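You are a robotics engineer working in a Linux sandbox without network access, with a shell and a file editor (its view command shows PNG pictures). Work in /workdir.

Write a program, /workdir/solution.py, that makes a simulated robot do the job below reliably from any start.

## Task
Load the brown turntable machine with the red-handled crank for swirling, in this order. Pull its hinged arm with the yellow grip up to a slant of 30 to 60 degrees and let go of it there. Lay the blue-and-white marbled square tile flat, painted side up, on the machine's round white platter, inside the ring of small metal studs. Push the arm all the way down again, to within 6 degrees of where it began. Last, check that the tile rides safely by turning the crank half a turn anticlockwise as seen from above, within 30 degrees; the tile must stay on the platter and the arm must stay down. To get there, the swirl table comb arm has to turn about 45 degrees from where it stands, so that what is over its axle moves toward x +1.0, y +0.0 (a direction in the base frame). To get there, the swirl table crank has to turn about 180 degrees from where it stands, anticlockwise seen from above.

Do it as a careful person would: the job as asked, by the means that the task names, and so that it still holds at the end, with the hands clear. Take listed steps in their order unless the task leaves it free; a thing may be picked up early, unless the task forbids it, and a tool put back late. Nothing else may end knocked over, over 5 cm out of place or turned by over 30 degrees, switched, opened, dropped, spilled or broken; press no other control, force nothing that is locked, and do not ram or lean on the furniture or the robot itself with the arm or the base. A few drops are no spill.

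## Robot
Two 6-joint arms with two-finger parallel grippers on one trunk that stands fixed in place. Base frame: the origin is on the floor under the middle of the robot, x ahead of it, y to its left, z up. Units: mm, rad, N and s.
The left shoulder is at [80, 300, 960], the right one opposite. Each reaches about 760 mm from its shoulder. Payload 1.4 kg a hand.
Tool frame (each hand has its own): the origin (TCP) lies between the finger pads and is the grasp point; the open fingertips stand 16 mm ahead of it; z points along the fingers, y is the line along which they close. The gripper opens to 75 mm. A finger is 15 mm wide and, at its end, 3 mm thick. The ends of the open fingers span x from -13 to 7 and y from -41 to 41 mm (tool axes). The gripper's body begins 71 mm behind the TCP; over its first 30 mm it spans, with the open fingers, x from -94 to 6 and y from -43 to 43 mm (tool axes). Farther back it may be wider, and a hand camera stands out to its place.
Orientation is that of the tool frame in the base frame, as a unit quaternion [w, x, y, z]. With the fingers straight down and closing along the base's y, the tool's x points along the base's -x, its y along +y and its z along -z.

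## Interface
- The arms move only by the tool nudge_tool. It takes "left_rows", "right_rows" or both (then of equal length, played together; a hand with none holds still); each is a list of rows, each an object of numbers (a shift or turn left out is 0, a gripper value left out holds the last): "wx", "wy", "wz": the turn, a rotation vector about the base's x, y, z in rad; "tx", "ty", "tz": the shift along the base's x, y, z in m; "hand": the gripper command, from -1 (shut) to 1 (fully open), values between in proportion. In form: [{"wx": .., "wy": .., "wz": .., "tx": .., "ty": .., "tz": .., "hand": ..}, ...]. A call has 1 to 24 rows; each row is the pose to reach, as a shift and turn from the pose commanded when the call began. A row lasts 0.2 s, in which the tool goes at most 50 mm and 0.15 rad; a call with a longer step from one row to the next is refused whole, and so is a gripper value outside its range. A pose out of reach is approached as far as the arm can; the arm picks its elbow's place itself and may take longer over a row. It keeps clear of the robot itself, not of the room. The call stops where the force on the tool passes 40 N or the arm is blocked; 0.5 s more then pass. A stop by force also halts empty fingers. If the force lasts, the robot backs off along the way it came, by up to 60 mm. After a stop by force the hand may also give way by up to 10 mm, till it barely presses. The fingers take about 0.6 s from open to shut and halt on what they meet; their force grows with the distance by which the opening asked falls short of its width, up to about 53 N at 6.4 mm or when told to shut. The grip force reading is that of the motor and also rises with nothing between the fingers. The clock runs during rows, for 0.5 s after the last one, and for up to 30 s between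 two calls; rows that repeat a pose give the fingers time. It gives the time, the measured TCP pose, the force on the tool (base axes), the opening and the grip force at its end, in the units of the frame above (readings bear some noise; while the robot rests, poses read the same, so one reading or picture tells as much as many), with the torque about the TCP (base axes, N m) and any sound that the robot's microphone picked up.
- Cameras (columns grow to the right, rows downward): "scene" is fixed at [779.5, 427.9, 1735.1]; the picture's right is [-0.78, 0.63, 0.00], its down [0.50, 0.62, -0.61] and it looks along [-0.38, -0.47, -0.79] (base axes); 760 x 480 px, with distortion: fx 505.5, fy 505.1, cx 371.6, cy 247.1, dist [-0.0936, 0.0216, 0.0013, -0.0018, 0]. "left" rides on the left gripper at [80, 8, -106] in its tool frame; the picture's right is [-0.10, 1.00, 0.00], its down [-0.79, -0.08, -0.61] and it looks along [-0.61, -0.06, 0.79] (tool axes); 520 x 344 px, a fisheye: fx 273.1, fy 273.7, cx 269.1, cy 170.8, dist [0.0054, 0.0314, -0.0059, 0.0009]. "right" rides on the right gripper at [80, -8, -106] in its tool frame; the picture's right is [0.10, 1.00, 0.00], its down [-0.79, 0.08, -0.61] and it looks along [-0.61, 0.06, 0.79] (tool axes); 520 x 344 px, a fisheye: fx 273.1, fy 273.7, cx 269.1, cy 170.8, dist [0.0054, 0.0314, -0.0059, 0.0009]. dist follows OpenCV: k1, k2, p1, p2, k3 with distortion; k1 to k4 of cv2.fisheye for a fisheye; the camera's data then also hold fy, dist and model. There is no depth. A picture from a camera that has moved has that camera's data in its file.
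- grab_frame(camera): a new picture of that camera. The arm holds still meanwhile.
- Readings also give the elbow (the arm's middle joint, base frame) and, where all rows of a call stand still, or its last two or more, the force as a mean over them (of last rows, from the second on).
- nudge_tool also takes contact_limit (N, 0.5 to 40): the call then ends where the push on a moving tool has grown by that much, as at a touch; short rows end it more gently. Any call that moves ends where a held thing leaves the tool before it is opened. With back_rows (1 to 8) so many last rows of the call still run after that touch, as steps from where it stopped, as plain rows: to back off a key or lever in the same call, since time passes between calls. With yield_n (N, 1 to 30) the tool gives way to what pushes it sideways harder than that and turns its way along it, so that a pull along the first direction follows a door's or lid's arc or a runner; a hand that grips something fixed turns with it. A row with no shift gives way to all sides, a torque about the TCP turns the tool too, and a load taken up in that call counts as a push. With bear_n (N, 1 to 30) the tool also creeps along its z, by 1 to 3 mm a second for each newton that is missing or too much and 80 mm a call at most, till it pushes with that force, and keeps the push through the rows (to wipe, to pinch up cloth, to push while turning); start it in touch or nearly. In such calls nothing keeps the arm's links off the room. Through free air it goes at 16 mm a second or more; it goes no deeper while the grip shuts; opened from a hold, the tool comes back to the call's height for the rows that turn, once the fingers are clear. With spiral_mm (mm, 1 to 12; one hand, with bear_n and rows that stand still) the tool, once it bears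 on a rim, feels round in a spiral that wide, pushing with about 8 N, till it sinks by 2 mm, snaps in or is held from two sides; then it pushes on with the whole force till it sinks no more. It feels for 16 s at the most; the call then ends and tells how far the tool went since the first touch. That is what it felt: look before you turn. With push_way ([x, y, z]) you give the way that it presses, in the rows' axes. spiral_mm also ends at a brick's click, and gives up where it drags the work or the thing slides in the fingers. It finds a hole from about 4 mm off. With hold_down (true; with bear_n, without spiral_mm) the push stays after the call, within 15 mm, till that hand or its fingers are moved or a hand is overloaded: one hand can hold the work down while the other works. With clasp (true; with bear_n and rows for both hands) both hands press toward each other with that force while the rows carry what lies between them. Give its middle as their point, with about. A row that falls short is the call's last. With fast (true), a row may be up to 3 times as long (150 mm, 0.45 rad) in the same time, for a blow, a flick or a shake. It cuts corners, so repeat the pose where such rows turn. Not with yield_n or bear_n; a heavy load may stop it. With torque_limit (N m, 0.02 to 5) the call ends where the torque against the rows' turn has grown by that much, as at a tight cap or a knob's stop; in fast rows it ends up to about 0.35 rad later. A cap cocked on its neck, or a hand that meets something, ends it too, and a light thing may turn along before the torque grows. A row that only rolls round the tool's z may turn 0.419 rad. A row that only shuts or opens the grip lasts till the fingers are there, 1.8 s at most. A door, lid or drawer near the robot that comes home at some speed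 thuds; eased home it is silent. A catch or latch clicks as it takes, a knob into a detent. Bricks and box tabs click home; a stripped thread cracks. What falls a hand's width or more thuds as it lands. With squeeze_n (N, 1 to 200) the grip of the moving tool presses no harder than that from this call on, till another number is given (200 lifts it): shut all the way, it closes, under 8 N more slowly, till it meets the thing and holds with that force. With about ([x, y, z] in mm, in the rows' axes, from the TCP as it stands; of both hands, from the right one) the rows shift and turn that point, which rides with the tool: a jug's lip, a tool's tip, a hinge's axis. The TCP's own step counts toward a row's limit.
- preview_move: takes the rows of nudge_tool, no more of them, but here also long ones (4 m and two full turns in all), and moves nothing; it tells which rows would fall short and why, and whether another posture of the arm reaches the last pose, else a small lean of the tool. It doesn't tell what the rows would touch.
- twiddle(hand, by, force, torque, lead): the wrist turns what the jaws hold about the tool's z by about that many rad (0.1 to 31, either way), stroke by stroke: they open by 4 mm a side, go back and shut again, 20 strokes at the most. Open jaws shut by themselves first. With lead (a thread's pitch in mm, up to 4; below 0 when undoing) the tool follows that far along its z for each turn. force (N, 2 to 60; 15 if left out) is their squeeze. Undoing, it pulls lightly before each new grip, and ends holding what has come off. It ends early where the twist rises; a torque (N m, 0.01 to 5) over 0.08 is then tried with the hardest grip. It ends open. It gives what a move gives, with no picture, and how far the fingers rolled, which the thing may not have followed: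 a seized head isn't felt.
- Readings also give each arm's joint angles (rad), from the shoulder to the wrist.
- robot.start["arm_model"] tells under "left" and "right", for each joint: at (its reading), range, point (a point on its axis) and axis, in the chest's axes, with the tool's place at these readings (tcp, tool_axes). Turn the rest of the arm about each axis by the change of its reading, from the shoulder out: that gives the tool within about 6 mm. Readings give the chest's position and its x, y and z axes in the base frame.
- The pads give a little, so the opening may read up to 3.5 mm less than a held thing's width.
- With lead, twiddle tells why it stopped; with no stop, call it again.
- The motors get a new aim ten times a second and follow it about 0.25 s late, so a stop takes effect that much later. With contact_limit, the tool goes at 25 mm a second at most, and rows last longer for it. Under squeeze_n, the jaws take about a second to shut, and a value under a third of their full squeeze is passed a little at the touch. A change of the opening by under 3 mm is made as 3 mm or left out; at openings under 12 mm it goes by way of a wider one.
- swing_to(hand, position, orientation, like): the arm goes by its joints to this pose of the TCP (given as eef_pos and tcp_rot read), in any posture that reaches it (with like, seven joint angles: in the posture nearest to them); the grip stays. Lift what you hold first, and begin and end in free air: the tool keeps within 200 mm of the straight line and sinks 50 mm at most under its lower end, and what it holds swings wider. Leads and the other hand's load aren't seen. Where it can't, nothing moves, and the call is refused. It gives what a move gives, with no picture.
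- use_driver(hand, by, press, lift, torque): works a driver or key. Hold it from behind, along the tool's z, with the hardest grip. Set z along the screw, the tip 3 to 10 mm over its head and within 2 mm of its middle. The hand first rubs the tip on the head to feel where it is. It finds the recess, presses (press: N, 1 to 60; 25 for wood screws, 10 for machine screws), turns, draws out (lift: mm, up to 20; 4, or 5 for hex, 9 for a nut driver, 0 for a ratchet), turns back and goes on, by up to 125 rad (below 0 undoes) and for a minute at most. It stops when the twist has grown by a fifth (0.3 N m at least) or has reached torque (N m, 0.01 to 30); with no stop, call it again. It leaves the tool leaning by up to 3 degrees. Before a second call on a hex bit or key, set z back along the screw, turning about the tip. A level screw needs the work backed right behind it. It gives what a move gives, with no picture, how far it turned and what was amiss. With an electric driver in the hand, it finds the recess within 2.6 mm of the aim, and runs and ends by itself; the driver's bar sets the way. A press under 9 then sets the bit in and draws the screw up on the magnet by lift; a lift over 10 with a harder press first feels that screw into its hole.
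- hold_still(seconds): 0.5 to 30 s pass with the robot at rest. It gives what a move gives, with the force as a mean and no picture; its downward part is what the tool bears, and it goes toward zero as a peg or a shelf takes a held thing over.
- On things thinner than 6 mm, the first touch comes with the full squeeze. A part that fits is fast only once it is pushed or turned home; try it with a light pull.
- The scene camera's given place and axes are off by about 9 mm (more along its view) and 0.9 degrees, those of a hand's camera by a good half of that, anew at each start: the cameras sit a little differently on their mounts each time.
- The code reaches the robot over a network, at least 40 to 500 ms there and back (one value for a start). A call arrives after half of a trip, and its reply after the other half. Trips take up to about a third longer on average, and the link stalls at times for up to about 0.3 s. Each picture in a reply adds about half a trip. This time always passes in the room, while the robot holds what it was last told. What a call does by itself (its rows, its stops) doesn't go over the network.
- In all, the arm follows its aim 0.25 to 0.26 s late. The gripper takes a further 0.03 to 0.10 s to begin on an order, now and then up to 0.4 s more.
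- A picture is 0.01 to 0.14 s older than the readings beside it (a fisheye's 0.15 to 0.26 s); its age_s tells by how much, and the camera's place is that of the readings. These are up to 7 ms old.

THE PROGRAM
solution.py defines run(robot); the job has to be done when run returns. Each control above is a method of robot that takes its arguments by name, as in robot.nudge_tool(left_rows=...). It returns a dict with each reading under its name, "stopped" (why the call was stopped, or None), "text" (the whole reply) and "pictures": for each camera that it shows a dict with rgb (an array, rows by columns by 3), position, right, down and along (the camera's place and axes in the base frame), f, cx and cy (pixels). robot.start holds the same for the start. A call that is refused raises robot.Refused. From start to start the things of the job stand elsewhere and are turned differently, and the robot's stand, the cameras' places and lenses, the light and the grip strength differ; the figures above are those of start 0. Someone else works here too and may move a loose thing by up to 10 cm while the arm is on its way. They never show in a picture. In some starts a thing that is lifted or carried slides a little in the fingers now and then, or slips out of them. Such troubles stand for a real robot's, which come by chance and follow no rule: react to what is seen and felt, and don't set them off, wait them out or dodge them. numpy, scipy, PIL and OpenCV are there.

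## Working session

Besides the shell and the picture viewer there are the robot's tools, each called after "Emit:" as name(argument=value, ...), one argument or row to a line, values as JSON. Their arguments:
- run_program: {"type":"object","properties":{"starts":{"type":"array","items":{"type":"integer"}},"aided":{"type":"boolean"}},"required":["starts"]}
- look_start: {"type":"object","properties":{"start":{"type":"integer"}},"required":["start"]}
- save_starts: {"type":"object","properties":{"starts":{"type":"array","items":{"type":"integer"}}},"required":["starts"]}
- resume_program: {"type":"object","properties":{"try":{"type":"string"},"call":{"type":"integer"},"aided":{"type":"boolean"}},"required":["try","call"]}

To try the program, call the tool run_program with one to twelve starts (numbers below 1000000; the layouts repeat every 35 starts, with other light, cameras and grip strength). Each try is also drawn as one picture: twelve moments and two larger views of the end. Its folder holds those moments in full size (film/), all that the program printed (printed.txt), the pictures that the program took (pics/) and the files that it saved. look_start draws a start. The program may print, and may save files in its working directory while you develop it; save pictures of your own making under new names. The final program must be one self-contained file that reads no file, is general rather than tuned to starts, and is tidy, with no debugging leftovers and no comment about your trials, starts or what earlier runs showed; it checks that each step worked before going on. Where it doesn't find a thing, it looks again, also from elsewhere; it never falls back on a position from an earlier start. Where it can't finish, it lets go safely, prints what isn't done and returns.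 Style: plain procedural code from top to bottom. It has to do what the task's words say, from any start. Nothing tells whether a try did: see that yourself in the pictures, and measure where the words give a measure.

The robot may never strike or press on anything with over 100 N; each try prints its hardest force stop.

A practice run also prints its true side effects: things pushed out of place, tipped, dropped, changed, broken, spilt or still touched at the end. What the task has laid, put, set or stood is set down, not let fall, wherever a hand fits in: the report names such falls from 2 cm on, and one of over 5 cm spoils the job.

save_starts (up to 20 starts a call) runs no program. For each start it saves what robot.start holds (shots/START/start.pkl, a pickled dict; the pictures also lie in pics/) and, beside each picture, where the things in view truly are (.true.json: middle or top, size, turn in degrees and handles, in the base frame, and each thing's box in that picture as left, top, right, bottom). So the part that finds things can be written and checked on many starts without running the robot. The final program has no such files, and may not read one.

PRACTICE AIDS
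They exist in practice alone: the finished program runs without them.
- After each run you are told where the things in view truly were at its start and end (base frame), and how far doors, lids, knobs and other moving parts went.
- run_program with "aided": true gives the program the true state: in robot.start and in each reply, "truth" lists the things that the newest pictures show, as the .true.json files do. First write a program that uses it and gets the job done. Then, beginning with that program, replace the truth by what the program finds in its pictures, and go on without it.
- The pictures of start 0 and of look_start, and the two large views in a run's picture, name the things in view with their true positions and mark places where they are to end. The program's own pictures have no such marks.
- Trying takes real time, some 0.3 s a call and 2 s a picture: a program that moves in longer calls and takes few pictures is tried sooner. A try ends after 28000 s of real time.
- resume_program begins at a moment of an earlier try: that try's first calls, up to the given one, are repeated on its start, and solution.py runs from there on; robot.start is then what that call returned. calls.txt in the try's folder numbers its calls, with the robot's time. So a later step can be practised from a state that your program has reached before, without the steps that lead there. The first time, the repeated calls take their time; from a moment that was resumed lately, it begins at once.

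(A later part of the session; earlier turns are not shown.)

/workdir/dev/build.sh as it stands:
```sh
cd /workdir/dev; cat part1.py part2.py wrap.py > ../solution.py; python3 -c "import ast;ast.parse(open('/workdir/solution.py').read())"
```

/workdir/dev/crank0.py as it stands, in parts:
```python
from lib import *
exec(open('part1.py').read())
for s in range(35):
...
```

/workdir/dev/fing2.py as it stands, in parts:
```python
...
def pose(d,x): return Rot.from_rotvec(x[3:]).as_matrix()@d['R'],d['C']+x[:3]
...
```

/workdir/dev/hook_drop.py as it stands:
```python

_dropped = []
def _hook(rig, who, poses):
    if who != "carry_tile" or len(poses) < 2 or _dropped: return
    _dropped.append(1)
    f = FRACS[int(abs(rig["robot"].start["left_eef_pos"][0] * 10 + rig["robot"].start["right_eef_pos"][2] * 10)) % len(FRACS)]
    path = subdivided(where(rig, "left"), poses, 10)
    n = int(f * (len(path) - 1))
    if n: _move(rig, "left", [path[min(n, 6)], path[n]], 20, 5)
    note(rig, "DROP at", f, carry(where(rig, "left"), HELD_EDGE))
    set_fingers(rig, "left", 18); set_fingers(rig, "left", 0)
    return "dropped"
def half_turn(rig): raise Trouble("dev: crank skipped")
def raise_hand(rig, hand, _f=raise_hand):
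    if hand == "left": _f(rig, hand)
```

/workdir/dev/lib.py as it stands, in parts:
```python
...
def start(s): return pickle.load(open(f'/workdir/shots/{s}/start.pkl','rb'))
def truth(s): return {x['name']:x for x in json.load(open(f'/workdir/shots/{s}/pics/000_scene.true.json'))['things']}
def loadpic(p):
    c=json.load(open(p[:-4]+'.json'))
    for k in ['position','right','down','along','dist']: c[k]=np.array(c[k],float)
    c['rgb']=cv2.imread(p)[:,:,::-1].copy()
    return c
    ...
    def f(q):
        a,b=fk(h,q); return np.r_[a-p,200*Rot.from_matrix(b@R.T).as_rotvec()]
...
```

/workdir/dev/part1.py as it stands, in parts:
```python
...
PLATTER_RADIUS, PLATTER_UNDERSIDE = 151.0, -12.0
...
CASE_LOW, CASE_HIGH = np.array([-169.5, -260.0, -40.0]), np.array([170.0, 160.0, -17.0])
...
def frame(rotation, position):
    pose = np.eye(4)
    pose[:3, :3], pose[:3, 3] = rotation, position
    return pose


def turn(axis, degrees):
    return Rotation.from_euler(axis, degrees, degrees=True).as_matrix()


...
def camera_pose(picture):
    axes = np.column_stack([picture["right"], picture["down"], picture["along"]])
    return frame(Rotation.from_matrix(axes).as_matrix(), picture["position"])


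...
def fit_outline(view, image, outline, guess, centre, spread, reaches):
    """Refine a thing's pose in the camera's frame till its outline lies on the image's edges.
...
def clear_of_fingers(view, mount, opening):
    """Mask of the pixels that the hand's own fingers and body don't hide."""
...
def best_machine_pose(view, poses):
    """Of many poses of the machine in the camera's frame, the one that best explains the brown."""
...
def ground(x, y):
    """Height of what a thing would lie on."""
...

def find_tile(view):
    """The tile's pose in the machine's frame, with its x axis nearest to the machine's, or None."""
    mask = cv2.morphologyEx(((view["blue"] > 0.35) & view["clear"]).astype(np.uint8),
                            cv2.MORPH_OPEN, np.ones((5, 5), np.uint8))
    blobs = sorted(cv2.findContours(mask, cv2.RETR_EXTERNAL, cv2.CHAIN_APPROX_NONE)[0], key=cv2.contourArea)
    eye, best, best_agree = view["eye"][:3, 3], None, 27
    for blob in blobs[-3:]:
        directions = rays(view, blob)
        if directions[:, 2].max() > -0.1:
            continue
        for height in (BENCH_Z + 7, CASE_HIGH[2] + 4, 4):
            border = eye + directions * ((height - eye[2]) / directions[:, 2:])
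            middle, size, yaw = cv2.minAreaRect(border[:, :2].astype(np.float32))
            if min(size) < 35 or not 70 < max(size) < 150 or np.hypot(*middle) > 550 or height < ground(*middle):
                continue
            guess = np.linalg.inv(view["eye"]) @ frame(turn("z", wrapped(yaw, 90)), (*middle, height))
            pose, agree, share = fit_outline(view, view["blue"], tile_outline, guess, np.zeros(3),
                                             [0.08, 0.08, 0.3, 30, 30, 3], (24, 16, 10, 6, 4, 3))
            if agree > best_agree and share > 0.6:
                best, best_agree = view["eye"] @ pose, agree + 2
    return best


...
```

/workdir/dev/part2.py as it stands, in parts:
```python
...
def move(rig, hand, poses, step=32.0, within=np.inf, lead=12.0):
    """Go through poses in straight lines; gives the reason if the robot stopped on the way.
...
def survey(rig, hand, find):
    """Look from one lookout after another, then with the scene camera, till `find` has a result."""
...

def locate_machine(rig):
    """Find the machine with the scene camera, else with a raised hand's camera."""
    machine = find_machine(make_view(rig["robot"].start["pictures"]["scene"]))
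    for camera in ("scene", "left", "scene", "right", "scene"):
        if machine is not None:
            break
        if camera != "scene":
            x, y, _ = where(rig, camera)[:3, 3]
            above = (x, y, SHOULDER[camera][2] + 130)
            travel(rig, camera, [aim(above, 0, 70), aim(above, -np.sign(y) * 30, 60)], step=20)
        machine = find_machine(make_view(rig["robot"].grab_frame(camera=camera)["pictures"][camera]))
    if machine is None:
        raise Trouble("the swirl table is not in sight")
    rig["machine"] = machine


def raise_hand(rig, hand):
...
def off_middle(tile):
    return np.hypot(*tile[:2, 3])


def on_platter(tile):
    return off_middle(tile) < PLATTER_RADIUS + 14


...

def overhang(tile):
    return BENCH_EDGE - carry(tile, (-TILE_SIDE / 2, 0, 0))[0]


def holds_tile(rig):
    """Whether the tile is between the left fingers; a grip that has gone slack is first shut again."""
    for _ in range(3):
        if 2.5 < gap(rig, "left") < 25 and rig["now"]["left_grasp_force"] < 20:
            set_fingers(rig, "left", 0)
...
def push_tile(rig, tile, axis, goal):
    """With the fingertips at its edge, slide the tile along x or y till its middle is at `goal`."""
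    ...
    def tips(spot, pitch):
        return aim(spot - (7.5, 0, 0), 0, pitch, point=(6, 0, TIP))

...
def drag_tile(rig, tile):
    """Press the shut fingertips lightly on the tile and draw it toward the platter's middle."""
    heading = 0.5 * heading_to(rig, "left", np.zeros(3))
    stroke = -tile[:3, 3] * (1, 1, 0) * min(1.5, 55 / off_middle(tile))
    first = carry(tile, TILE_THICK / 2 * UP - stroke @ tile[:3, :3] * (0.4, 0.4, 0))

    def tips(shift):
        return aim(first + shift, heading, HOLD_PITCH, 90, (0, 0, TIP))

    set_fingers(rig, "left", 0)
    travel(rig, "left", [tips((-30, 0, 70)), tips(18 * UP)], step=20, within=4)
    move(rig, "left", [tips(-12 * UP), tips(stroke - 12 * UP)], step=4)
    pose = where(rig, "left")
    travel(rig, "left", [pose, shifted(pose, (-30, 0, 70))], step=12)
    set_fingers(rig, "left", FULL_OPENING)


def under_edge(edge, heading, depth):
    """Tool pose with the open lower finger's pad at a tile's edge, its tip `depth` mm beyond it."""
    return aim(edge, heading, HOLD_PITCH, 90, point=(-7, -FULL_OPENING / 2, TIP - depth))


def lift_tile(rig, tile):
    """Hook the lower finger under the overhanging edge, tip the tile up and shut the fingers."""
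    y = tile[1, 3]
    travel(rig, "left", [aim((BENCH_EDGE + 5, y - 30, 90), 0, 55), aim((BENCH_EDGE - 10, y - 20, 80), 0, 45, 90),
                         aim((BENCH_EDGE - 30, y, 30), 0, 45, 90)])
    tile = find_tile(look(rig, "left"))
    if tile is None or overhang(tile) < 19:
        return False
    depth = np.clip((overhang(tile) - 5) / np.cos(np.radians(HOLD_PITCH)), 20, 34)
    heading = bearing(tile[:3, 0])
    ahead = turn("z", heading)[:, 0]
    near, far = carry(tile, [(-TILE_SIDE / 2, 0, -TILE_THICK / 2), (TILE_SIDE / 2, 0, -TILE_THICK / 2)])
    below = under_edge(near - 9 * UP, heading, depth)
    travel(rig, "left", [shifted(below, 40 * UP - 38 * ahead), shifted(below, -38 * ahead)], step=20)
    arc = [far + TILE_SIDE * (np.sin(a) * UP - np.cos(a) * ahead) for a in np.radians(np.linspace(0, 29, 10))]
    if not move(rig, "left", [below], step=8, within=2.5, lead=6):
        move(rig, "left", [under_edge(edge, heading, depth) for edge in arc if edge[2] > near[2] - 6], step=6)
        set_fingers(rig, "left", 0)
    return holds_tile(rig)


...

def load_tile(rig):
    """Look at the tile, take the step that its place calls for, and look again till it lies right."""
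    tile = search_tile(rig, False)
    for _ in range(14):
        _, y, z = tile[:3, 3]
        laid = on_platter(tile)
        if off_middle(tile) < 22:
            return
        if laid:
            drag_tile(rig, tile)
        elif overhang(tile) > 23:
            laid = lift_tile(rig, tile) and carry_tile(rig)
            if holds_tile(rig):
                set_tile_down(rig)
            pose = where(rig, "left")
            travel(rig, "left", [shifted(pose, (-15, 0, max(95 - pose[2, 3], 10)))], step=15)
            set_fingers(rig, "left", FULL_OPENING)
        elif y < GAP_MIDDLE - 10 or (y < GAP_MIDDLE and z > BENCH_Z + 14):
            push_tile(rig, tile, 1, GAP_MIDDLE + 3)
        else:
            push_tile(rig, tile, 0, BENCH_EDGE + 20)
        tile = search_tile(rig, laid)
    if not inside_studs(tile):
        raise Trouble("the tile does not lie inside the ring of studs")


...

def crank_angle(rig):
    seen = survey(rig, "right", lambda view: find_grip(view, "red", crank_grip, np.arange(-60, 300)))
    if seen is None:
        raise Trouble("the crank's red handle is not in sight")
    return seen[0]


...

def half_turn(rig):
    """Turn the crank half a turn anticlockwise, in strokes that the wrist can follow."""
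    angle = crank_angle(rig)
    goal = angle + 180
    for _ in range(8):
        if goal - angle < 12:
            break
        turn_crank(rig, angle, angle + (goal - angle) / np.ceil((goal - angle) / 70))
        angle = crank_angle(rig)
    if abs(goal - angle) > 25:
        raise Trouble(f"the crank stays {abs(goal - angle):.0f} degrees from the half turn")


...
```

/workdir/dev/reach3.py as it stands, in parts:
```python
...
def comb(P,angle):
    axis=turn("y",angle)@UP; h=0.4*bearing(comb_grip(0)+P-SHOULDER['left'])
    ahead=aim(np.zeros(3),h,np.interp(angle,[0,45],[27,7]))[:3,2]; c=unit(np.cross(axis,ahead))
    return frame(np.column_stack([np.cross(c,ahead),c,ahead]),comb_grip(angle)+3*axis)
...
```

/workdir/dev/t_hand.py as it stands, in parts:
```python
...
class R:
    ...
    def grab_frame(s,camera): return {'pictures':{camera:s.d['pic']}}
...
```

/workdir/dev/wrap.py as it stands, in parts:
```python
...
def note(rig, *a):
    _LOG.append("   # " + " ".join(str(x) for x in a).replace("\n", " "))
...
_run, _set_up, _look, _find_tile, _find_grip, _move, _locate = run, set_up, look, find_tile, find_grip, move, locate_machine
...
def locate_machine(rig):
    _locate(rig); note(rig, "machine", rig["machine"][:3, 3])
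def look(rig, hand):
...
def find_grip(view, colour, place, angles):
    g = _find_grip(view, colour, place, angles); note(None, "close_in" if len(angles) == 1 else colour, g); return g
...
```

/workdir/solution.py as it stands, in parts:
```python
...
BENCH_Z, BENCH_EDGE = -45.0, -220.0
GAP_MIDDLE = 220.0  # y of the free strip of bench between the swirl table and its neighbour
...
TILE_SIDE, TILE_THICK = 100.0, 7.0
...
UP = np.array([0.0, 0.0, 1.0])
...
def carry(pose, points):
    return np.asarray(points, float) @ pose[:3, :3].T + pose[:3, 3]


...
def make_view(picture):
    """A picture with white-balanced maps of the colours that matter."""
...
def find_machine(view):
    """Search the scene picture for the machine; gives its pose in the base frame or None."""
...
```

```bash
cd /workdir/dev; for s in 8 7; do grep "# tile" ../runs/016_start$s/log.txt | tail -n +3 | cut -c12-90 | awk 'NR<7||NR==12'; done; python3 - <<'E'
s=open('part2.py').read()
s=s.replace('''def overhang(tile):
    return BENCH_EDGE - carry(tile, (-TILE_SIDE / 2, 0, 0))[0]
''','''def overhang(tile):
    return BENCH_EDGE - carry(tile, (-TILE_SIDE / 2, 0, 0))[0]


def leaning(tile):
    """Whether the tile lies with one side up on the machine's case."""
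    return tile[2, 3] > BENCH_Z + 12
''')
s=s.replace('''    if tile is None or overhang(tile) < 19:
        return False
''','''    if tile is None or overhang(tile) < (10 if leaning(tile) else 19):
        return False
''')
s=s.replace('''        move(rig, "left", [under_edge(edge, heading, depth) for edge in arc if edge[2] > near[2] - 6], step=6)
''','''        move(rig, "left", [under_edge(edge, heading, deeper) for edge, deeper in zip(arc, np.linspace(depth, 34, 10))
                           if edge[2] > near[2] - 6], step=6)
''')
s=s.replace('''        _, y, z = tile[:3, 3]
        laid = on_platter(tile)
''','''        laid, wanted = on_platter(tile), 18 if leaning(tile) else 30
''')
s=s.replace("elif overhang(tile) > 23:","elif overhang(tile) > wanted - 7:")
s=s.replace('''        elif y < GAP_MIDDLE - 10 or (y < GAP_MIDDLE and z > BENCH_Z + 14):
            push_tile(rig, tile, 1, GAP_MIDDLE + 3)
        else:
            push_tile(rig, tile, 0, BENCH_EDGE + 20)
''','''        elif tile[1, 3] < GAP_MIDDLE - 16:
            push_tile(rig, tile, 1, GAP_MIDDLE + 3)
        else:
            push_tile(rig, tile, 0, BENCH_EDGE + TILE_SIDE / 2 - wanted)
''')
s=s.replace("min(1.5, 55 / off_middle(tile))","min(2.2, 70 / off_middle(tile))").replace("[tips(-12 * UP), tips(stroke - 12 * UP)], step=4)","[tips(-20 * UP), tips(stroke - 20 * UP)], step=5)")
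s=s.replace('''    """Find the machine with the scene camera, else with a raised hand's camera."""
    machine = find_machine(make_view(rig["robot"].start["pictures"]["scene"]))
''','''    """Find the machine with the scene camera, else with a raised hand's; gives the view that shows it."""
    view = make_view(rig["robot"].start["pictures"]["scene"])
    machine = find_machine(view)
''').replace('''        machine = find_machine(make_view(rig["robot"].grab_frame(camera=camera)["pictures"][camera]))
''','''        view = make_view(rig["robot"].grab_frame(camera=camera)["pictures"][camera])
        machine = find_machine(view)
''').replace('''    rig["machine"] = machine
''','''    rig["machine"] = machine
    return view
''')
s=s.replace('''def crank_angle(rig):
    seen = survey(rig, "right", lambda view: find_grip(view, "red", crank_grip, np.arange(-60, 300)))
''','''def find_crank(view):
    return find_grip(view, "red", crank_grip, np.arange(-100, 260))


def crank_angle(rig):
    seen = survey(rig, "right", find_crank)
''')
s=s.replace('''def half_turn(rig):
    """Turn the crank half a turn anticlockwise, in strokes that the wrist can follow."""
    angle = crank_angle(rig)
    goal = angle + 180
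''','''def half_turn(rig, first_seen):
    """Turn the crank half a turn anticlockwise, in strokes that the wrist can follow.

    If loading the tile has turned the platter and the crank with it, that is partly made up for.
    """
    angle = crank_angle(rig)
    goal = 180 + (angle if first_seen is None else np.clip(angle, first_seen[0] - 15, first_seen[0] + 15))
''')
s=s.replace("        locate_machine(rig)\n","        crank = find_crank(locate_machine(rig))\n").replace("        half_turn(rig)\n","        half_turn(rig, crank)\n")
open('part2.py','w').write(s)
s=open('wrap.py').read()
s=s.replace('''    _locate(rig); note(rig, "machine", rig["machine"][:3, 3])''','''    v = _locate(rig); note(rig, "machine", rig["machine"][:3, 3]); return v''')
open('wrap.py','w').write(s)
E
sed -i '/^def half_turn/,$d' hook_drop.py
bash build.sh; (echo "FRACS=[0,0.19,0.25,0.37,0.5,0.65,0.85]"; cat hook_drop.py) >> ../solution.py
```

```text
array([-202.3,  219.9,  -39.9]), array([ 0.1, -5. , -0.4]))
array([-111.6,  189.9,  -28.5]), array([-11.1, -13.1, -37. ]))
array([-107.1,  190.7,  -29. ]), array([-11.4, -12. , -32.7]))
array([-104.8,  191.4,  -29.1]), array([-12.1, -10.8, -28.6]))
array([-101.5,  208.1,  -29.1]), array([-16.6,  -0.6,  -1.4]))
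array([-101.5,  208.9,  -31.8]), array([-13.4,  -0.4,  -0. ]))
array([-101.4,  209. ,  -31.6]), array([-13.5,  -0.4,  -0. ]))
array([-200.3,  219.6,  -41.1]), array([-0.2, -5.1,  0. ]))
one
one
one
one
one
array([-73.2, 209.2, -31.6]), array([-13.1,  -0.2,  -0.2]))
```

Emit:
run_program(
  starts=[8,7,11,13,4],
  aided=true,
)

```text
start 8: the program ran to its end; ended at 376 s after 304 calls; force stops 0; side effects: marbled tile doesn't lie flat; picture: runs/017_start8/film.png
truly, at the start (base frame, mm): swirl table comb arm middle [666.0, 0.0, 982.0], turned to -0.0 degrees (shut 0.0, open 95.0); ceramic tile middle [478.0, 220.0, 887.0], turned -180.0 degrees; swirl table platter top top [610.0, 0.0, 925.0], turned -90.0 degrees; swirl table crank middle [510.0, -231.0, 935.0], turned to 0.0 degrees (shut 0.0, open 360.0); spin art machine power switch middle [408.0, 380.0, 943.0], turned to -0.0 degrees (shut 0.0, open 50.0); spin art machine speed dial middle [409.0, 500.0, 948.0], turned to 0.0 degrees (shut 0.0, open 120.0); tilt table deck middle [618.0, -550.0, 1008.0], turned to 0.0 degrees (shut 0.0, open 28.0); spin art machine platter middle [650.0, 500.0, 1033.0], turned to 0.0 degrees (shut 0.0, open 360.0); swirl table platter middle [610.0, 0.0, 919.0], turned to 0.0 degrees (shut 0.0, open 360.0); spin art machine lid middle [644.0, 499.0, 1076.0], turned to -0.0 degrees (shut 0.0, open 100.0)
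truly, at the end (base frame, mm): swirl table comb arm middle [704.0, 0.0, 1066.0], turned to 43.7 degrees (shut 0.0, open 95.0); ceramic tile middle [501.0, 191.0, 904.0], turned -131.0 degrees; swirl table platter top top [610.0, 0.0, 925.0], turned -155.0 degrees; swirl table crank middle [503.0, -216.0, 935.0], turned to -130.2 degrees (shut 0.0, open 360.0); spin art machine power switch middle [408.0, 380.0, 943.0], turned to -0.0 degrees (shut 0.0, open 50.0); swirl table platter middle [610.0, 0.0, 919.0], turned to -65.1 degrees (shut 0.0, open 360.0); spin art machine speed dial middle [409.0, 500.0, 948.0], turned to 0.0 degrees (shut 0.0, open 120.0); spin art machine lid middle [644.0, 499.0, 1076.0], turned to -0.0 degrees (shut 0.0, open 100.0); spin art machine platter middle [650.0, 500.0, 1033.0], turned to 0.0 degrees (shut 0.0, open 360.0); tilt table deck middle [618.0, -550.0, 1008.0], turned to 0.0 degrees (shut 0.0, open 28.0)
truly, parts that move: swirl table comb arm turns from 0 (shut) to 95 (open) degrees: -0 at the start, -0 to 43.7 on the way, 43.7 at the end; swirl table crank turns from 0 (shut) to 360 (open) degrees: 0 at the start, -130.3 to 0.2 on the way, -130.2 at the end; spin art machine power switch turns from 0 (shut) to 50 (open) degrees: -0 at the start, -0 to -0 on the way, -0 at the end; spin art machine speed dial turns from 0 (shut) to 120 (open) degrees: 0 at the start, 0 to 0 on the way, 0 at the end; tilt table deck turns from 0 (shut) to 28 (open) degrees: 0 at the start, 0 to 0 on the way, 0 at the end; spin art machine platter turns from 0 (shut) to 360 (open) degrees: 0 at the start, 0 to 0 on the way, 0 at the end; swirl table platter turns from 0 (shut) to 360 (open) degrees: 0 at the start, -65.1 to 0.1 on the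 way, -65.1 at the end; spin art machine lid turns from 0 (shut) to 100 (open) degrees: -0 at the start, -0 to -0 on the way, -0 at the end
Stopped, as the tile does not lie inside the ring of studs. Not done: laying the tile, lowering the arm, turning the crank, the last check.

start 7: the program ran to its end; ended at 345 s after 299 calls; force stops 0; side effects: marbled tile doesn't lie flat; picture: runs/017_start7/film.png
truly, at the start (base frame, mm): swirl table comb arm middle [666.0, 100.0, 982.0], turned to -0.0 degrees (shut 0.0, open 95.0); ceramic tile middle [481.0, 320.0, 887.0], turned -180.0 degrees; swirl table platter top top [610.0, 100.0, 925.0], turned -90.0 degrees; swirl table crank middle [510.0, -131.0, 935.0], turned to 0.0 degrees (shut 0.0, open 360.0); spin art machine power switch middle [408.0, 480.0, 943.0], turned to -0.0 degrees (shut 0.0, open 50.0); spin art machine speed dial middle [409.0, 600.0, 948.0], turned to 0.0 degrees (shut 0.0, open 120.0); tilt table deck middle [618.0, -450.0, 1008.0], turned to 0.0 degrees (shut 0.0, open 28.0); swirl table platter middle [610.0, 100.0, 919.0], turned to 0.0 degrees (shut 0.0, open 360.0)
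truly, at the end (base frame, mm): swirl table comb arm middle [703.0, 100.0, 1064.0], turned to 42.6 degrees (shut 0.0, open 95.0); ceramic tile middle [535.0, 282.0, 910.0], turned 170.0 degrees; swirl table platter top top [610.0, 100.0, 925.0], turned -90.0 degrees; swirl table crank middle [510.0, -131.0, 935.0], turned to -0.8 degrees (shut 0.0, open 360.0); spin art machine power switch middle [408.0, 480.0, 943.0], turned to -0.0 degrees (shut 0.0, open 50.0); swirl table platter middle [610.0, 100.0, 919.0], turned to -0.4 degrees (shut 0.0, open 360.0); spin art machine speed dial middle [409.0, 600.0, 948.0], turned to 0.0 degrees (shut 0.0, open 120.0); tilt table deck middle [618.0, -450.0, 1008.0], turned to 0.0 degrees (shut 0.0, open 28.0); spin art machine lid middle [644.0, 599.0, 1076.0], turned to -0.0 degrees (shut 0.0, open 100.0); spin art machine platter middle [650.0, 600.0, 1033.0], turned to 0.0 degrees (shut 0.0, open 360.0)
truly, parts that move: swirl table comb arm turns from 0 (shut) to 95 (open) degrees: -0 at the start, -0 to 42.8 on the way, 42.6 at the end; swirl table crank turns from 0 (shut) to 360 (open) degrees: 0 at the start, -0.8 to 0 on the way, -0.8 at the end; spin art machine power switch turns from 0 (shut) to 50 (open) degrees: -0 at the start, -0 to -0 on the way, -0 at the end; spin art machine speed dial turns from 0 (shut) to 120 (open) degrees: 0 at the start, 0 to 0 on the way, 0 at the end; tilt table deck turns from 0 (shut) to 28 (open) degrees: 0 at the start, 0 to 0 on the way, 0 at the end; swirl table platter turns from 0 (shut) to 360 (open) degrees: 0 at the start, -0.4 to 0 on the way, -0.4 at the end; spin art machine lid turns from 0 (shut) to 100 (open) degrees: -0 at the start, -0 to -0 on the way, -0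 at the end; spin art machine platter turns from 0 (shut) to 360 (open) degrees: 0 at the start, 0 to 0 on the way, 0 at the end
Stopped, as the tile does not lie inside the ring of studs. Not done: laying the tile, lowering the arm, turning the crank, the last check.

start 11: the program ran to its end; ended at 469 s after 268 calls; force stops 0; side effects: none; picture: runs/017_start11/film.png
truly, at the start (base frame, mm): swirl table comb arm middle [666.0, 100.0, 982.0], turned to -0.0 degrees (shut 0.0, open 95.0); ceramic tile middle [474.0, 320.0, 887.0], turned -180.0 degrees; swirl table platter top top [610.0, 100.0, 925.0], turned -90.0 degrees; swirl table crank middle [510.0, -131.0, 935.0], turned to 0.0 degrees (shut 0.0, open 360.0); spin art machine power switch middle [408.0, 480.0, 943.0], turned to -0.0 degrees (shut 0.0, open 50.0); tilt table deck middle [618.0, -450.0, 1008.0], turned to 0.0 degrees (shut 0.0, open 28.0); swirl table platter middle [610.0, 100.0, 919.0], turned to 0.0 degrees (shut 0.0, open 360.0)
truly, at the end (base frame, mm): swirl table comb arm middle [666.0, 100.0, 982.0], turned to -0.0 degrees (shut 0.0, open 95.0); ceramic tile middle [580.0, 99.0, 928.0], turned -143.0 degrees; swirl table platter top top [610.0, 100.0, 925.0], turned -6.0 degrees; swirl table crank middle [512.0, -114.0, 935.0], turned to 167.0 degrees (shut 0.0, open 360.0); spin art machine power switch middle [408.0, 480.0, 943.0], turned to -0.0 degrees (shut 0.0, open 50.0); swirl table platter middle [610.0, 100.0, 919.0], turned to 83.5 degrees (shut 0.0, open 360.0); spin art machine speed dial middle [409.0, 600.0, 948.0], turned to 0.0 degrees (shut 0.0, open 120.0); tilt table deck middle [618.0, -450.0, 1008.0], turned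 to 0.0 degrees (shut 0.0, open 28.0); spin art machine lid middle [644.0, 599.0, 1076.0], turned to -0.0 degrees (shut 0.0, open 100.0); spin art machine platter middle [650.0, 600.0, 1033.0], turned to 0.0 degrees (shut 0.0, open 360.0)
truly, parts that move: swirl table comb arm turns from 0 (shut) to 95 (open) degrees: -0 at the start, -0 to 42.1 on the way, -0 at the end; swirl table crank turns from 0 (shut) to 360 (open) degrees: 0 at the start, -7.6 to 167.1 on the way, 167 at the end; spin art machine power switch turns from 0 (shut) to 50 (open) degrees: -0 at the start, -0 to -0 on the way, -0 at the end; tilt table deck turns from 0 (shut) to 28 (open) degrees: 0 at the start, 0 to 0 on the way, 0 at the end; swirl table platter turns from 0 (shut) to 360 (open) degrees: 0 at the start, -3.8 to 83.6 on the way, 83.5 at the end; spin art machine speed dial turns from 0 (shut) to 120 (open) degrees: 0 at the start, 0 to 0 on the way, 0 at the end; spin art machine lid turns from 0 (shut) to 100 (open) degrees: -0 at the start, -0 to -0 on the way, -0 at the end; spin art machine platter turns from 0 (shut) to 360 (open) degrees: 0 at the start, 0 to 0 on the way, 0 at the end
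Done: the tile is on the platter, the arm is down and the crank has made half a turn.

start 13: the program ran to its end; ended at 279 s after 228 calls; force stops 0; side effects: none; picture: runs/017_start13/film.png
truly, at the start (base frame, mm): swirl table comb arm middle [666.0, 50.0, 982.0], turned to -0.0 degrees (shut 0.0, open 95.0); ceramic tile middle [478.0, 270.0, 887.0], turned -180.0 degrees; swirl table platter top top [610.0, 50.0, 925.0], turned -90.0 degrees; swirl table crank middle [510.0, -181.0, 935.0], turned to 0.0 degrees (shut 0.0, open 360.0); spin art machine power switch middle [408.0, 430.0, 943.0], turned to -0.0 degrees (shut 0.0, open 50.0); spin art machine speed dial middle [409.0, 550.0, 948.0], turned to 0.0 degrees (shut 0.0, open 120.0); tilt table deck middle [618.0, -500.0, 1008.0], turned to 0.0 degrees (shut 0.0, open 28.0); swirl table platter middle [610.0, 50.0, 919.0], turned to 0.0 degrees (shut 0.0, open 360.0)
truly, at the end (base frame, mm): swirl table comb arm middle [666.0, 50.0, 982.0], turned to -0.0 degrees (shut 0.0, open 95.0); ceramic tile middle [597.0, 37.0, 928.0], turned -108.0 degrees; swirl table platter top top [610.0, 50.0, 925.0], turned -3.0 degrees; swirl table crank middle [511.0, -163.0, 935.0], turned to 174.9 degrees (shut 0.0, open 360.0); spin art machine power switch middle [408.0, 430.0, 943.0], turned to -0.0 degrees (shut 0.0, open 50.0); swirl table platter middle [610.0, 50.0, 919.0], turned to 87.4 degrees (shut 0.0, open 360.0); spin art machine speed dial middle [409.0, 550.0, 948.0], turned to 0.0 degrees (shut 0.0, open 120.0); tilt table deck middle [618.0, -500.0, 1008.0], turned to 0.0 degrees (shut 0.0, open 28.0); spin art machine lid middle [644.0, 549.0, 1076.0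], turned to -0.0 degrees (shut 0.0, open 100.0); spin art machine platter middle [650.0, 550.0, 1033.0], turned to 0.0 degrees (shut 0.0, open 360.0)
truly, parts that move: swirl table comb arm turns from 0 (shut) to 95 (open) degrees: -0 at the start, -0 to 44.9 on the way, -0 at the end; swirl table crank turns from 0 (shut) to 360 (open) degrees: 0 at the start, -0.2 to 175 on the way, 174.9 at the end; spin art machine power switch turns from 0 (shut) to 50 (open) degrees: -0 at the start, -0 to -0 on the way, -0 at the end; spin art machine speed dial turns from 0 (shut) to 120 (open) degrees: 0 at the start, 0 to 0 on the way, 0 at the end; tilt table deck turns from 0 (shut) to 28 (open) degrees: 0 at the start, 0 to 0 on the way, 0 at the end; swirl table platter turns from 0 (shut) to 360 (open) degrees: 0 at the start, -0.1 to 87.5 on the way, 87.4 at the end; spin art machine lid turns from 0 (shut) to 100 (open) degrees: -0 at the start, -0 to -0 on the way, -0 at the end; spin art machine platter turns from 0 (shut) to 360 (open) degrees: 0 at the start, 0 to 0 on the way, 0 at the end
Done: the tile is on the platter, the arm is down and the crank has made half a turn.

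start 4: the program ran to its end; ended at 353 s after 277 calls; force stops 0; side effects: marbled tile doesn't lie flat; picture: runs/017_start4/film.png
truly, at the start (base frame, mm): swirl table comb arm middle [616.0, 50.0, 982.0], turned to -0.0 degrees (shut 0.0, open 95.0); ceramic tile middle [419.0, 270.0, 887.0], turned -180.0 degrees; swirl table platter top top [560.0, 50.0, 925.0], turned -90.0 degrees; swirl table crank middle [460.0, -181.0, 935.0], turned to 0.0 degrees (shut 0.0, open 360.0); spin art machine power switch middle [358.0, 430.0, 943.0], turned to -0.0 degrees (shut 0.0, open 50.0); swirl table platter middle [560.0, 50.0, 919.0], turned to 0.0 degrees (shut 0.0, open 360.0); tilt table deck middle [568.0, -500.0, 1008.0], turned to 0.0 degrees (shut 0.0, open 28.0)
truly, at the end (base frame, mm): swirl table comb arm middle [653.0, 50.0, 1065.0], turned to 43.1 degrees (shut 0.0, open 95.0); ceramic tile middle [485.0, 238.0, 909.0], turned 170.0 degrees; swirl table platter top top [560.0, 50.0, 925.0], turned -90.0 degrees; swirl table crank middle [460.0, -181.0, 935.0], turned to -0.9 degrees (shut 0.0, open 360.0); spin art machine power switch middle [358.0, 430.0, 943.0], turned to -0.0 degrees (shut 0.0, open 50.0); swirl table platter middle [560.0, 50.0, 919.0], turned to -0.5 degrees (shut 0.0, open 360.0); spin art machine speed dial middle [359.0, 550.0, 948.0], turned to 0.0 degrees (shut 0.0, open 120.0); tilt table deck middle [568.0, -500.0, 1008.0], turned to 0.0 degrees (shut 0.0, open 28.0); spin art machine lid middle [594.0, 549.0, 1076.0], turned to -0.0 degrees (shut 0.0, open 100.0); spin art machine platter middle [600.0, 550.0, 1033.0], turned to 0.0 degrees (shut 0.0, open 360.0)
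truly, parts that move: swirl table comb arm turns from 0 (shut) to 95 (open) degrees: -0 at the start, -0 to 43.1 on the way, 43.1 at the end; swirl table crank turns from 0 (shut) to 360 (open) degrees: 0 at the start, -0.9 to 0.1 on the way, -0.9 at the end; spin art machine power switch turns from 0 (shut) to 50 (open) degrees: -0 at the start, -0 to -0 on the way, -0 at the end; swirl table platter turns from 0 (shut) to 360 (open) degrees: 0 at the start, -0.5 to 0.1 on the way, -0.5 at the end; tilt table deck turns from 0 (shut) to 28 (open) degrees: 0 at the start, 0 to 0 on the way, 0 at the end; spin art machine lid turns from 0 (shut) to 100 (open) degrees: -0 at the start, -0 to -0 on the way, -0 at the end; spin art machine speed dial turns from 0 (shut) to 120 (open) degrees: 0 at the start, 0 to 0 on the way, 0 at the end; spin art machine platter turns from 0 (shut) to 360 (open) degrees: 0 at the start, 0 to 0 on the way, 0 at the end
Stopped, as the tile does not lie inside the ring of studs. Not done: laying the tile, lowering the arm, turning the crank, the last check.
```

```bash
cd /workdir; cat > dev/track.sh <<'E'
for d in /workdir/runs/$1_start*; do echo "== $(basename $d) $(grep DROP $d/log.txt)"; sed -n '/DROP/,$p' $d/log.txt | grep "TRUE tile (" | sed 's/ pic.*array(\[/:/; s/\]),/y/; s/) comb.*//; s/\.0//g; s/[ ]//g; s/\.//g' | awk -F: '$2!=p{printf "%s ",$0} {p=$2}' | cut -c1-420; echo; done
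E
bash dev/track.sh 017; for s in 7 4; do grep "# tile" runs/017_start$s/log.txt | tail -n +4 | head -7 | cut -c11-80; done; grep -B1 -A14 "^ 9[0-9] .*set_fingers/push" runs/017_start7/log.txt | sed 's/load_tile//; s/  */ /g; s/comb .*//' | cut -c1-115 | head -18;  ls runs/017_start7/pics/*left.png | sed -n 16,19p
```

```text
== 017_start11    # DROP at 0.5 [-36.2 102.9  27.5]
72:-54,104,35y173,39 75:-80,120,8y176,18 92:-62,109,13y151,0 101:-49,100,12y141,10 110:-41,87,10y133,8 119:-32,76,9y131,7 128:-23,66,3y131,0 137:-19,61,3y130,0 146:-16,57,3y130,0 155:-13,51,3y130,0 164:-9,44,3y130,0 173:-7,40,3y130,0 182:-5,36,3y130,0 191:-3,30,3y130,0 234:-17,25,3y159,0 249:-27,14,3y-173,0 262:-30,-1,3y-143,0 

== 017_start13    # DROP at 0.19 [-79.  168.5  24.3]
72:-136,203,-25y-176,19 88:-136,209,-30y-180,14 107:-145,209,-30y180,14 125:-192,209,-30y-180,13 136:-187,213,-12y176,25 140:-136,216,42y172,43 143:-5,10,69y158,43 145:-8,11,40y158,43 148:-14,13,3y165,0 194:-18,5,3y-167,0 207:-18,-5,3y-138,0 222:-13,-13,3y-108,0 

== 017_start4    # DROP at 0.37 [-59.  134.7  28.5]
64:-68,144,36y152,37 67:-75,184,-15y170,23 105:-75,185,-16y170,23 138:-75,186,-16y170,23 255:-75,187,-16y170,23 274:-75,188,-16y170,22 

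== 017_start7    # DROP at 0.37 [-59.6 135.5  28.5]
67:-67,146,38y145,38 70:-75,177,-14y169,25 93:-75,178,-14y169,25 130:-75,179,-14y169,25 148:-75,179,-14y169,24 166:-75,180,-14y169,24 201:-75,182,-15y170,24 

== 017_start8    # DROP at 0.25 [-76.9 160.8  27.3]
69:-109,189,-20y-131,18 146:-109,191,-21y-131,17 

(array([-94.5, 173.3,   5.1]), array([-17.5,  -2.2,  -8.6]))
(array([-95.2, 173.9,   5. ]), array([-16.9,  -2. ,  -8.4]))
(array([-94.9, 174.1,   5. ]), array([-17.1,  -2.1,  -8.4]))
(array([-95. , 174.6,   5. ]), array([-16.7,  -1.9,  -8.4]))
(array([-95.5, 174.8,   4.9]), array([-16.4,  -1.9,  -8.2]))
(array([-95.4, 175. ,   4.9]), array([-16.6,  -1.9,  -8.3]))
(array([-95.2, 175. ,   4.8]), array([-16. ,  -1.7,  -8. ]))
(array([-96.1, 178.9,   4.6]), array([-16.3,  -1.5,  -7.2]))
(array([-96. , 178.6,   4.6]), array([-15.8,  -1.3,  -7.1]))
(array([-96.3, 179.2,   4.5]), array([-15.2,  -1.2,  -7. ]))
(array([-96.1, 179.5,   4.5]), array([-15.4,  -1.2,  -7. ]))
(array([-96.7, 180.4,   4.5]), array([-15.2,  -1.2,  -7.2]))
(array([-96.7, 180.2,   4.4]), array([-15.2,  -1.1,  -7. ]))
(array([-96.2, 180. ,   4.4]), array([-14.8,  -1.1,  -7. ]))
 89 111.3 l travel/push_tile/load_ti n 9 lead[-0.1 -1.4 -3.5] -> [-102.4 157. 98.4] F[-7.2 1.2 -3.9] gap 0.0 44N 
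 90 112.7 l set_fingers/push_tile/lo n 2 lead[-0.3 -0.9 -2.5] -> [-102.1 156.9 98.4] F[-2.4 0.2 -0.5] gap 74.6 0N 
 91 113.9 l travel/search_tile/load_ n 3 lead[-1.9 1.6 2.8] -> [-173.1 203.4 67.2] F[ 8.6 -1.3 3.6] gap 74.6 0N 
 93 pic left TRUE tile (array([-75., 178., -14.]), 169.0, 25) 
 # look left True 95/0.67 94/0.66 rot [-1.3 -2. 0.1] pos [-6.7 4.1 7.2] mount [ 84.5 7.4 -101.7]
 # tile (array([-95.2, 173.9, 5. ]), array([-16.9, -2. , -8.4]))
 96 116.6 l set_fingers/push_tile/lo n 2 lead[-0. 0.9 2.3] -> [-174.5 203.2 66.2] F[ 1.7 -0.7 0.6] gap 0.0 43N 
 97 119.2 l push_tile/ n10 lead[-0.5 -2. 5. ] -> [-102.7 96.1 38.3] F[ 9.2 -2.5 3.1] gap 0.0 43N 
 98 120.0 l push_tile/ n 1 lead[ 0.6 -2.5 7.5] -> [-104.2 94.7 40.7] F[-3.5 1.9 -2.4] gap 0.0 44N 
 99 121.3 l push_tile/ n 4 lead[ 0.2 -0.6 4.8] -> [-103.4 94.7 24.5] F[ 6.4 -1.4 0.6] gap 0.0 44N 
100 122.1 l push_tile/ n 1 lead[ 1.6 -1.2 7.7] -> [-104.5 94.8 26.3] F[-1. 0.7 -2. ] gap 0.0 44N 
101 122.9 l push_tile/ n 1 lead[ 0.7 -0.8 4.7] -> [-102.7 94. 30.4] F[-3.7 1.9 -2.8] gap 0.0 44N 
102 124.4 l push_tile/ n 5 lead[0.4 0.7 4.5] -> [-103.6 111.6 24.8] F[ 6.2 -2.3 1.2] gap 0.0 44N 
103 125.8 l push_tile/ n 4 lead[0.5 0.5 4.5] -> [-103.7 130. 24.8] F[ 5.7 -2.5 1.7] gap 0.0 44N 
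104 127.2 l push_tile/ n 4 lead[0.7 1.1 4.5] -> [-103.9 147.6 24.8] F[ 5.9 -0.9 0.9] gap 0.0 44N 
105 128.5 l push_tile/ n 4 lead[0. 0.6 4.6] -> [-103.2 166.3 24.7] F[ 6.1 -1.5 1.1] gap 0.0 44N 
106 129.3 l push_tile/ n 1 lead[1.3 0.6 9.1] -> [-104.4 166.9 24.7] F[-2.9 -0.6 -3.3] gap 0.0 44N 
107 130.1 l push_tile/ n 1 lead[1.3 0.3 7.6] -> [-103.2 167.2 30.8] F[-5.9 -0.7 -3.4] gap 0.0 44N 
runs/017_start7/pics/112_left.png
runs/017_start7/pics/134_left.png
runs/017_start7/pics/155_left.png
runs/017_start7/pics/175_left.png
```

```bash
cd /workdir/dev; cat > tileset.py <<'E'
from lib import *
import glob,re,sys
exec(open('part1.py').read())
out=[];seen=set()
for d in sorted(glob.glob('/workdir/runs/01[4-7]_start*')):
    L=open(d+'/log.txt').read().split('\n'); pics=sorted(glob.glob(d+'/pics/*_left.png'))[1:]; k=-1
    s=int(d.split('start')[1]); P=np.array(truth(s)['swirl table platter top']['top'])
    S=start(s); w,x,y,z=S['left_tcp_rot']; gm=np.linalg.inv(frame(Rotation.from_quat([x,y,z,w]).as_matrix(),S['left_eef_pos']))@camera_pose(S['pictures']['left'])
    for i,l in enumerate(L):
        if ' pic left' not in l: continue
        k+=1
        m=re.search(r'array\(\[(.*?)\]\), (\S+), (\d+)',l)
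        if not m or i+2>=len(L) or '# tile' not in L[i+2] or 'look left True' not in L[i+1]: continue
        c=np.array([float(a) for a in m[1].split(',')])
        key=(d,tuple(np.round(c/8)),'one' in L[i+2],'lift' in L[i-1])
        if c[2]<-60 or key in seen: continue
        seen.add(key)
        v=make_view(loadpic(pics[k])); mo=frame(gm[:3,:3],[float(a) for a in re.findall(r'-?\d+\.\d*',L[i+1].split('mount')[1])])
        v['clear']=clear_of_fingers(v,mo,75)
        ex=np.linalg.inv(camera_pose(v))@frame(np.eye(3),P); st=np.arange(-14,15,2)
        T=turn("xyz",[(a,b,cc) for a in st for b in st for cc in st[4:-4]])
        g=best_machine_pose(v,np.array([frame(t,np.zeros(3)) for t in T])@ex)
        p,a,sh=fit_outline(v,v['brown'],machine_outline,g,np.linalg.inv(ex)[:3,3],[.08]*3+[30]*3,(24,18,14,10,6,4,3))
        if a<70: continue
        v['eye']=np.linalg.inv(p)
        out.append((pics[k],{kk:v[kk] for kk in ('blue','clear','eye','f','fy','cx','cy','dist','model')},c,float(m[2]),int(m[3])))
pickle.dump(out,open('/tmp/tileset.pkl','wb')); print(len(out))
E
python3 tileset.py; cat > tiletest.py <<'E'
from lib import *
import sys
src=open('part1.py').read()
D=pickle.load(open('/tmp/tileset.pkl','rb'))
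def go(name,src):
    g={}; exec(src,g); E=[];miss=0;bad=[]
    for p,v,c,yaw,tilt in D:
        t=g['find_tile'](v)
        if t is None: miss+=1; bad.append('none%s/%d'%(c.astype(int),tilt)); continue
        e=np.linalg.norm(t[:3,3]-c); E.append((e,tilt>9))
        if e>6: bad.append('%.0f%s/%d'%(e,c.astype(int),tilt))
    E=np.array(E); f=E[E[:,1]==0,0]; t=E[E[:,1]==1,0]
    print(name,'miss',miss,'flat %.1f max %.1f'%(f.mean(),f.max()),'tilted %.1f max %.1f'%(t.mean(),t.max()),' '.join(bad).replace('  ',' ')[:420])
go('now',src)
for a,b in [(.15,6),(.25,8),(.25,4)]: go((a,b),src.replace("[0.08, 0.08, 0.3, 30, 30, 3]",f"[{a}, {a}, 0.3, 30, 30, {b}]"))
go('nog',src.replace("[0.08, 0.08, 0.3, 30, 30, 3]","[.2, .2, 0.3, 30, 30, 5]").replace("or height < ground(*middle)","or height < ground(*middle) - 5"))
E
python3 tiletest.py
```

```text
172
now miss 6 flat 1.8 max 11.6 tilted 10.8 max 53.6 none[-102  85  12]/19 54[-75 178 -13]/24 12[-63 42  9]/6 none[-66 99 13]/0 7[-87 212 -24]/13 none[-28 36  3]/0 none[-50 70 10]/7 9[-129 220 -38]/0 none[-76 190 -19]/27 9[-75 209 -30]/13 9[-117 190 -21]/17 10[-113 191 -21]/17 none[-80 120  8]/18 9[-136 209 -30]/14 10[-145 209 -30]/14 29[-75 184 -15]/23 31[-75 188 -16]/22 28[-75 177 -14]/25 29[-75 182 -15]/24 11[-109 189 -20]/18 10[-109 191 -21]/17
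(0.15, 6) miss 6 flat 1.8 max 8.7 tilted 10.2 max 45.8 none[-102  85  12]/19 46[-75 178 -13]/24 none[-63 42  9]/6 none[-66 99 13]/0 none[-28 36  3]/0 none[-50 70 10]/7 9[-129 220 -38]/0 31[-76 190 -19]/27 9[-75 209 -30]/13 6[-117 190 -21]/17 7[-113 191 -21]/17 none[-80 120  8]/18 9[-136 209 -30]/14 10[-145 209 -30]/14 27[-75 184 -15]/23 28[-75 188 -16]/22 25[-75 177 -14]/25 26[-75 182 -15]/24 8[-109 189 -20]/18 7[-109 191 -21]/17
(0.25, 8) miss 6 flat 1.8 max 8.7 tilted 9.1 max 37.3 none[-102  85  12]/19 37[-75 178 -13]/24 none[-63 42  9]/6 none[-66 99 13]/0 none[-28 36  3]/0 none[-50 70 10]/7 9[-129 220 -38]/0 30[-76 190 -19]/27 9[-75 209 -30]/13 6[-117 190 -21]/17 7[-113 191 -21]/17 none[-80 120  8]/18 9[-136 209 -30]/14 10[-145 209 -30]/14 23[-75 184 -15]/23 23[-75 188 -16]/22 22[-75 177 -14]/25 22[-75 182 -15]/24 8[-109 189 -20]/18 6[-109 191 -21]/17
(0.25, 4) miss 7 flat 1.8 max 8.6 tilted 10.7 max 44.3 none[-102  85  12]/19 none[-102  85  12]/19 44[-75 178 -13]/24 none[-63 42  9]/6 none[-66 99 13]/0 none[-28 36  3]/0 none[-50 70 10]/7 9[-129 220 -38]/0 32[-76 190 -19]/27 9[-75 209 -30]/13 7[-117 190 -21]/17 8[-113 191 -21]/17 none[-80 120  8]/18 9[-136 209 -30]/14 10[-145 209 -30]/14 27[-75 184 -15]/23 28[-75 188 -16]/22 25[-75 177 -14]/25 26[-75 182 -15]/24 9[-109 189 -20]/18 8[-109 191 -21]/17
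nog miss 6 flat 1.8 max 8.6 tilted 10.1 max 42.6 none[-102  85  12]/19 43[-75 178 -13]/24 none[-63 42  9]/6 none[-66 99 13]/0 none[-28 36  3]/0 none[-50 70 10]/7 9[-129 220 -38]/0 31[-76 190 -19]/27 9[-75 209 -30]/13 7[-117 190 -21]/17 8[-113 191 -21]/17 none[-80 120  8]/18 9[-136 209 -30]/14 10[-145 209 -30]/14 26[-75 184 -15]/23 28[-75 188 -16]/22 25[-75 177 -14]/25 26[-75 182 -15]/24 8[-109 189 -20]/18 7[-109 191 -21]/17
```

```bash
cd /workdir/dev; python3 - <<'E'
s=open('part1.py').read()
s=s.replace('''def find_tile(view):
''','''def resting_height(x, y):
    """About how high the tile's middle lies here, be it flat or leaning on the platter or the case."""
    off_case = np.maximum(CASE_LOW[:2] - (x, y), (x, y) - CASE_HIGH[:2]).max()
    return max(np.interp(off_case, [10, 55], [CASE_HIGH[2] + 4, BENCH_Z + 7]),
               np.interp(np.hypot(x, y) - PLATTER_RADIUS, [0, 80], [7, BENCH_Z]))


def find_tile(view):
''')
s=s.replace("for height in (BENCH_Z + 7, CASE_HIGH[2] + 4, 4):","for height in np.linspace(BENCH_Z + 7, 4, 4):")
s=s.replace(" or np.hypot(*middle) > 550 or height < ground(*middle):"," or np.hypot(*middle) > 550:")
s=s.replace("[0.08, 0.08, 0.3, 30, 30, 3]","[0.15, 0.15, 0.3, 30, 30, 3]")
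s=s.replace('''            if agree > best_agree and share > 0.6:
                best, best_agree = view["eye"] @ pose, agree + 2
''','''            x, y, z = carry(view["eye"], pose[:3, 3])
            score = agree - abs(z - resting_height(x, y))
            if score > best_score and share > 0.6:
                best, best_score = view["eye"] @ pose, score
''').replace('eye, best, best_agree = view["eye"][:3, 3], None, 27','eye, best, best_score = view["eye"][:3, 3], None, 24')
open('part1.py','w').write(s)
E
sed -i '/^for a,b in/,$d' tiletest.py; cat >> tiletest.py <<'E'
for a,b in [(.08,3),(.25,3),(.25,5)]: go((a,b),src.replace("[0.15, 0.15, 0.3, 30, 30, 3]",f"[{a}, {a}, 0.3, 30, 30, {b}]"))
E
python3 tiletest.py
```

```text
now miss 11 flat 1.8 max 8.6 tilted 5.2 max 22.9 none[-102  85  12]/19 none[-102  85  12]/19 23[-75 178 -13]/24 none[-63 42  9]/6 none[-66 99 13]/0 7[-87 212 -24]/13 none[-28 36  3]/0 none[-50 70 10]/7 9[-129 220 -38]/0 none[-76 190 -19]/27 9[-75 209 -30]/13 none[-80 120  8]/18 9[-136 209 -30]/14 10[-145 209 -30]/14 none[-75 184 -15]/23 none[-75 188 -16]/22 7[-75 177 -14]/25 none[-75 182 -15]/24 6[-109 189 -20]/18
(0.08, 3) miss 9 flat 1.9 max 11.6 tilted 5.6 max 28.6 none[-102  85  12]/19 29[-75 178 -13]/24 12[-63 42  9]/6 none[-66 99 13]/0 7[-87 212 -24]/13 none[-28 36  3]/0 none[-50 70 10]/7 9[-129 220 -38]/0 none[-76 190 -19]/27 9[-75 209 -30]/13 none[-80 120  8]/18 9[-136 209 -30]/14 10[-145 209 -30]/14 none[-75 184 -15]/23 none[-75 188 -16]/22 9[-75 177 -14]/25 none[-75 182 -15]/24 7[-109 189 -20]/18
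(0.25, 3) miss 11 flat 1.9 max 8.6 tilted 5.0 max 21.3 none[-102  85  12]/19 none[-102  85  12]/19 21[-75 178 -13]/24 none[-63 42  9]/6 none[-66 99 13]/0 7[-87 212 -24]/13 none[-28 36  3]/0 none[-50 70 10]/7 9[-129 220 -38]/0 none[-76 190 -19]/27 9[-75 209 -30]/13 none[-80 120  8]/18 6[-41 87 10]/8 9[-136 209 -30]/14 10[-145 209 -30]/14 none[-75 184 -15]/23 none[-75 188 -16]/22 none[-75 182 -15]/24 6[-109 189 -20]/18
(0.25, 5) miss 8 flat 1.9 max 8.6 tilted 6.3 max 26.2 none[-102  85  12]/19 20[-75 178 -13]/24 none[-63 42  9]/6 none[-66 99 13]/0 none[-28 36  3]/0 none[-50 70 10]/7 9[-129 220 -38]/0 none[-76 190 -19]/27 9[-75 209 -30]/13 none[-80 120  8]/18 9[-136 209 -30]/14 10[-145 209 -30]/14 26[-75 184 -15]/23 none[-75 188 -16]/22 6[-75 177 -14]/25 25[-75 182 -15]/24
```

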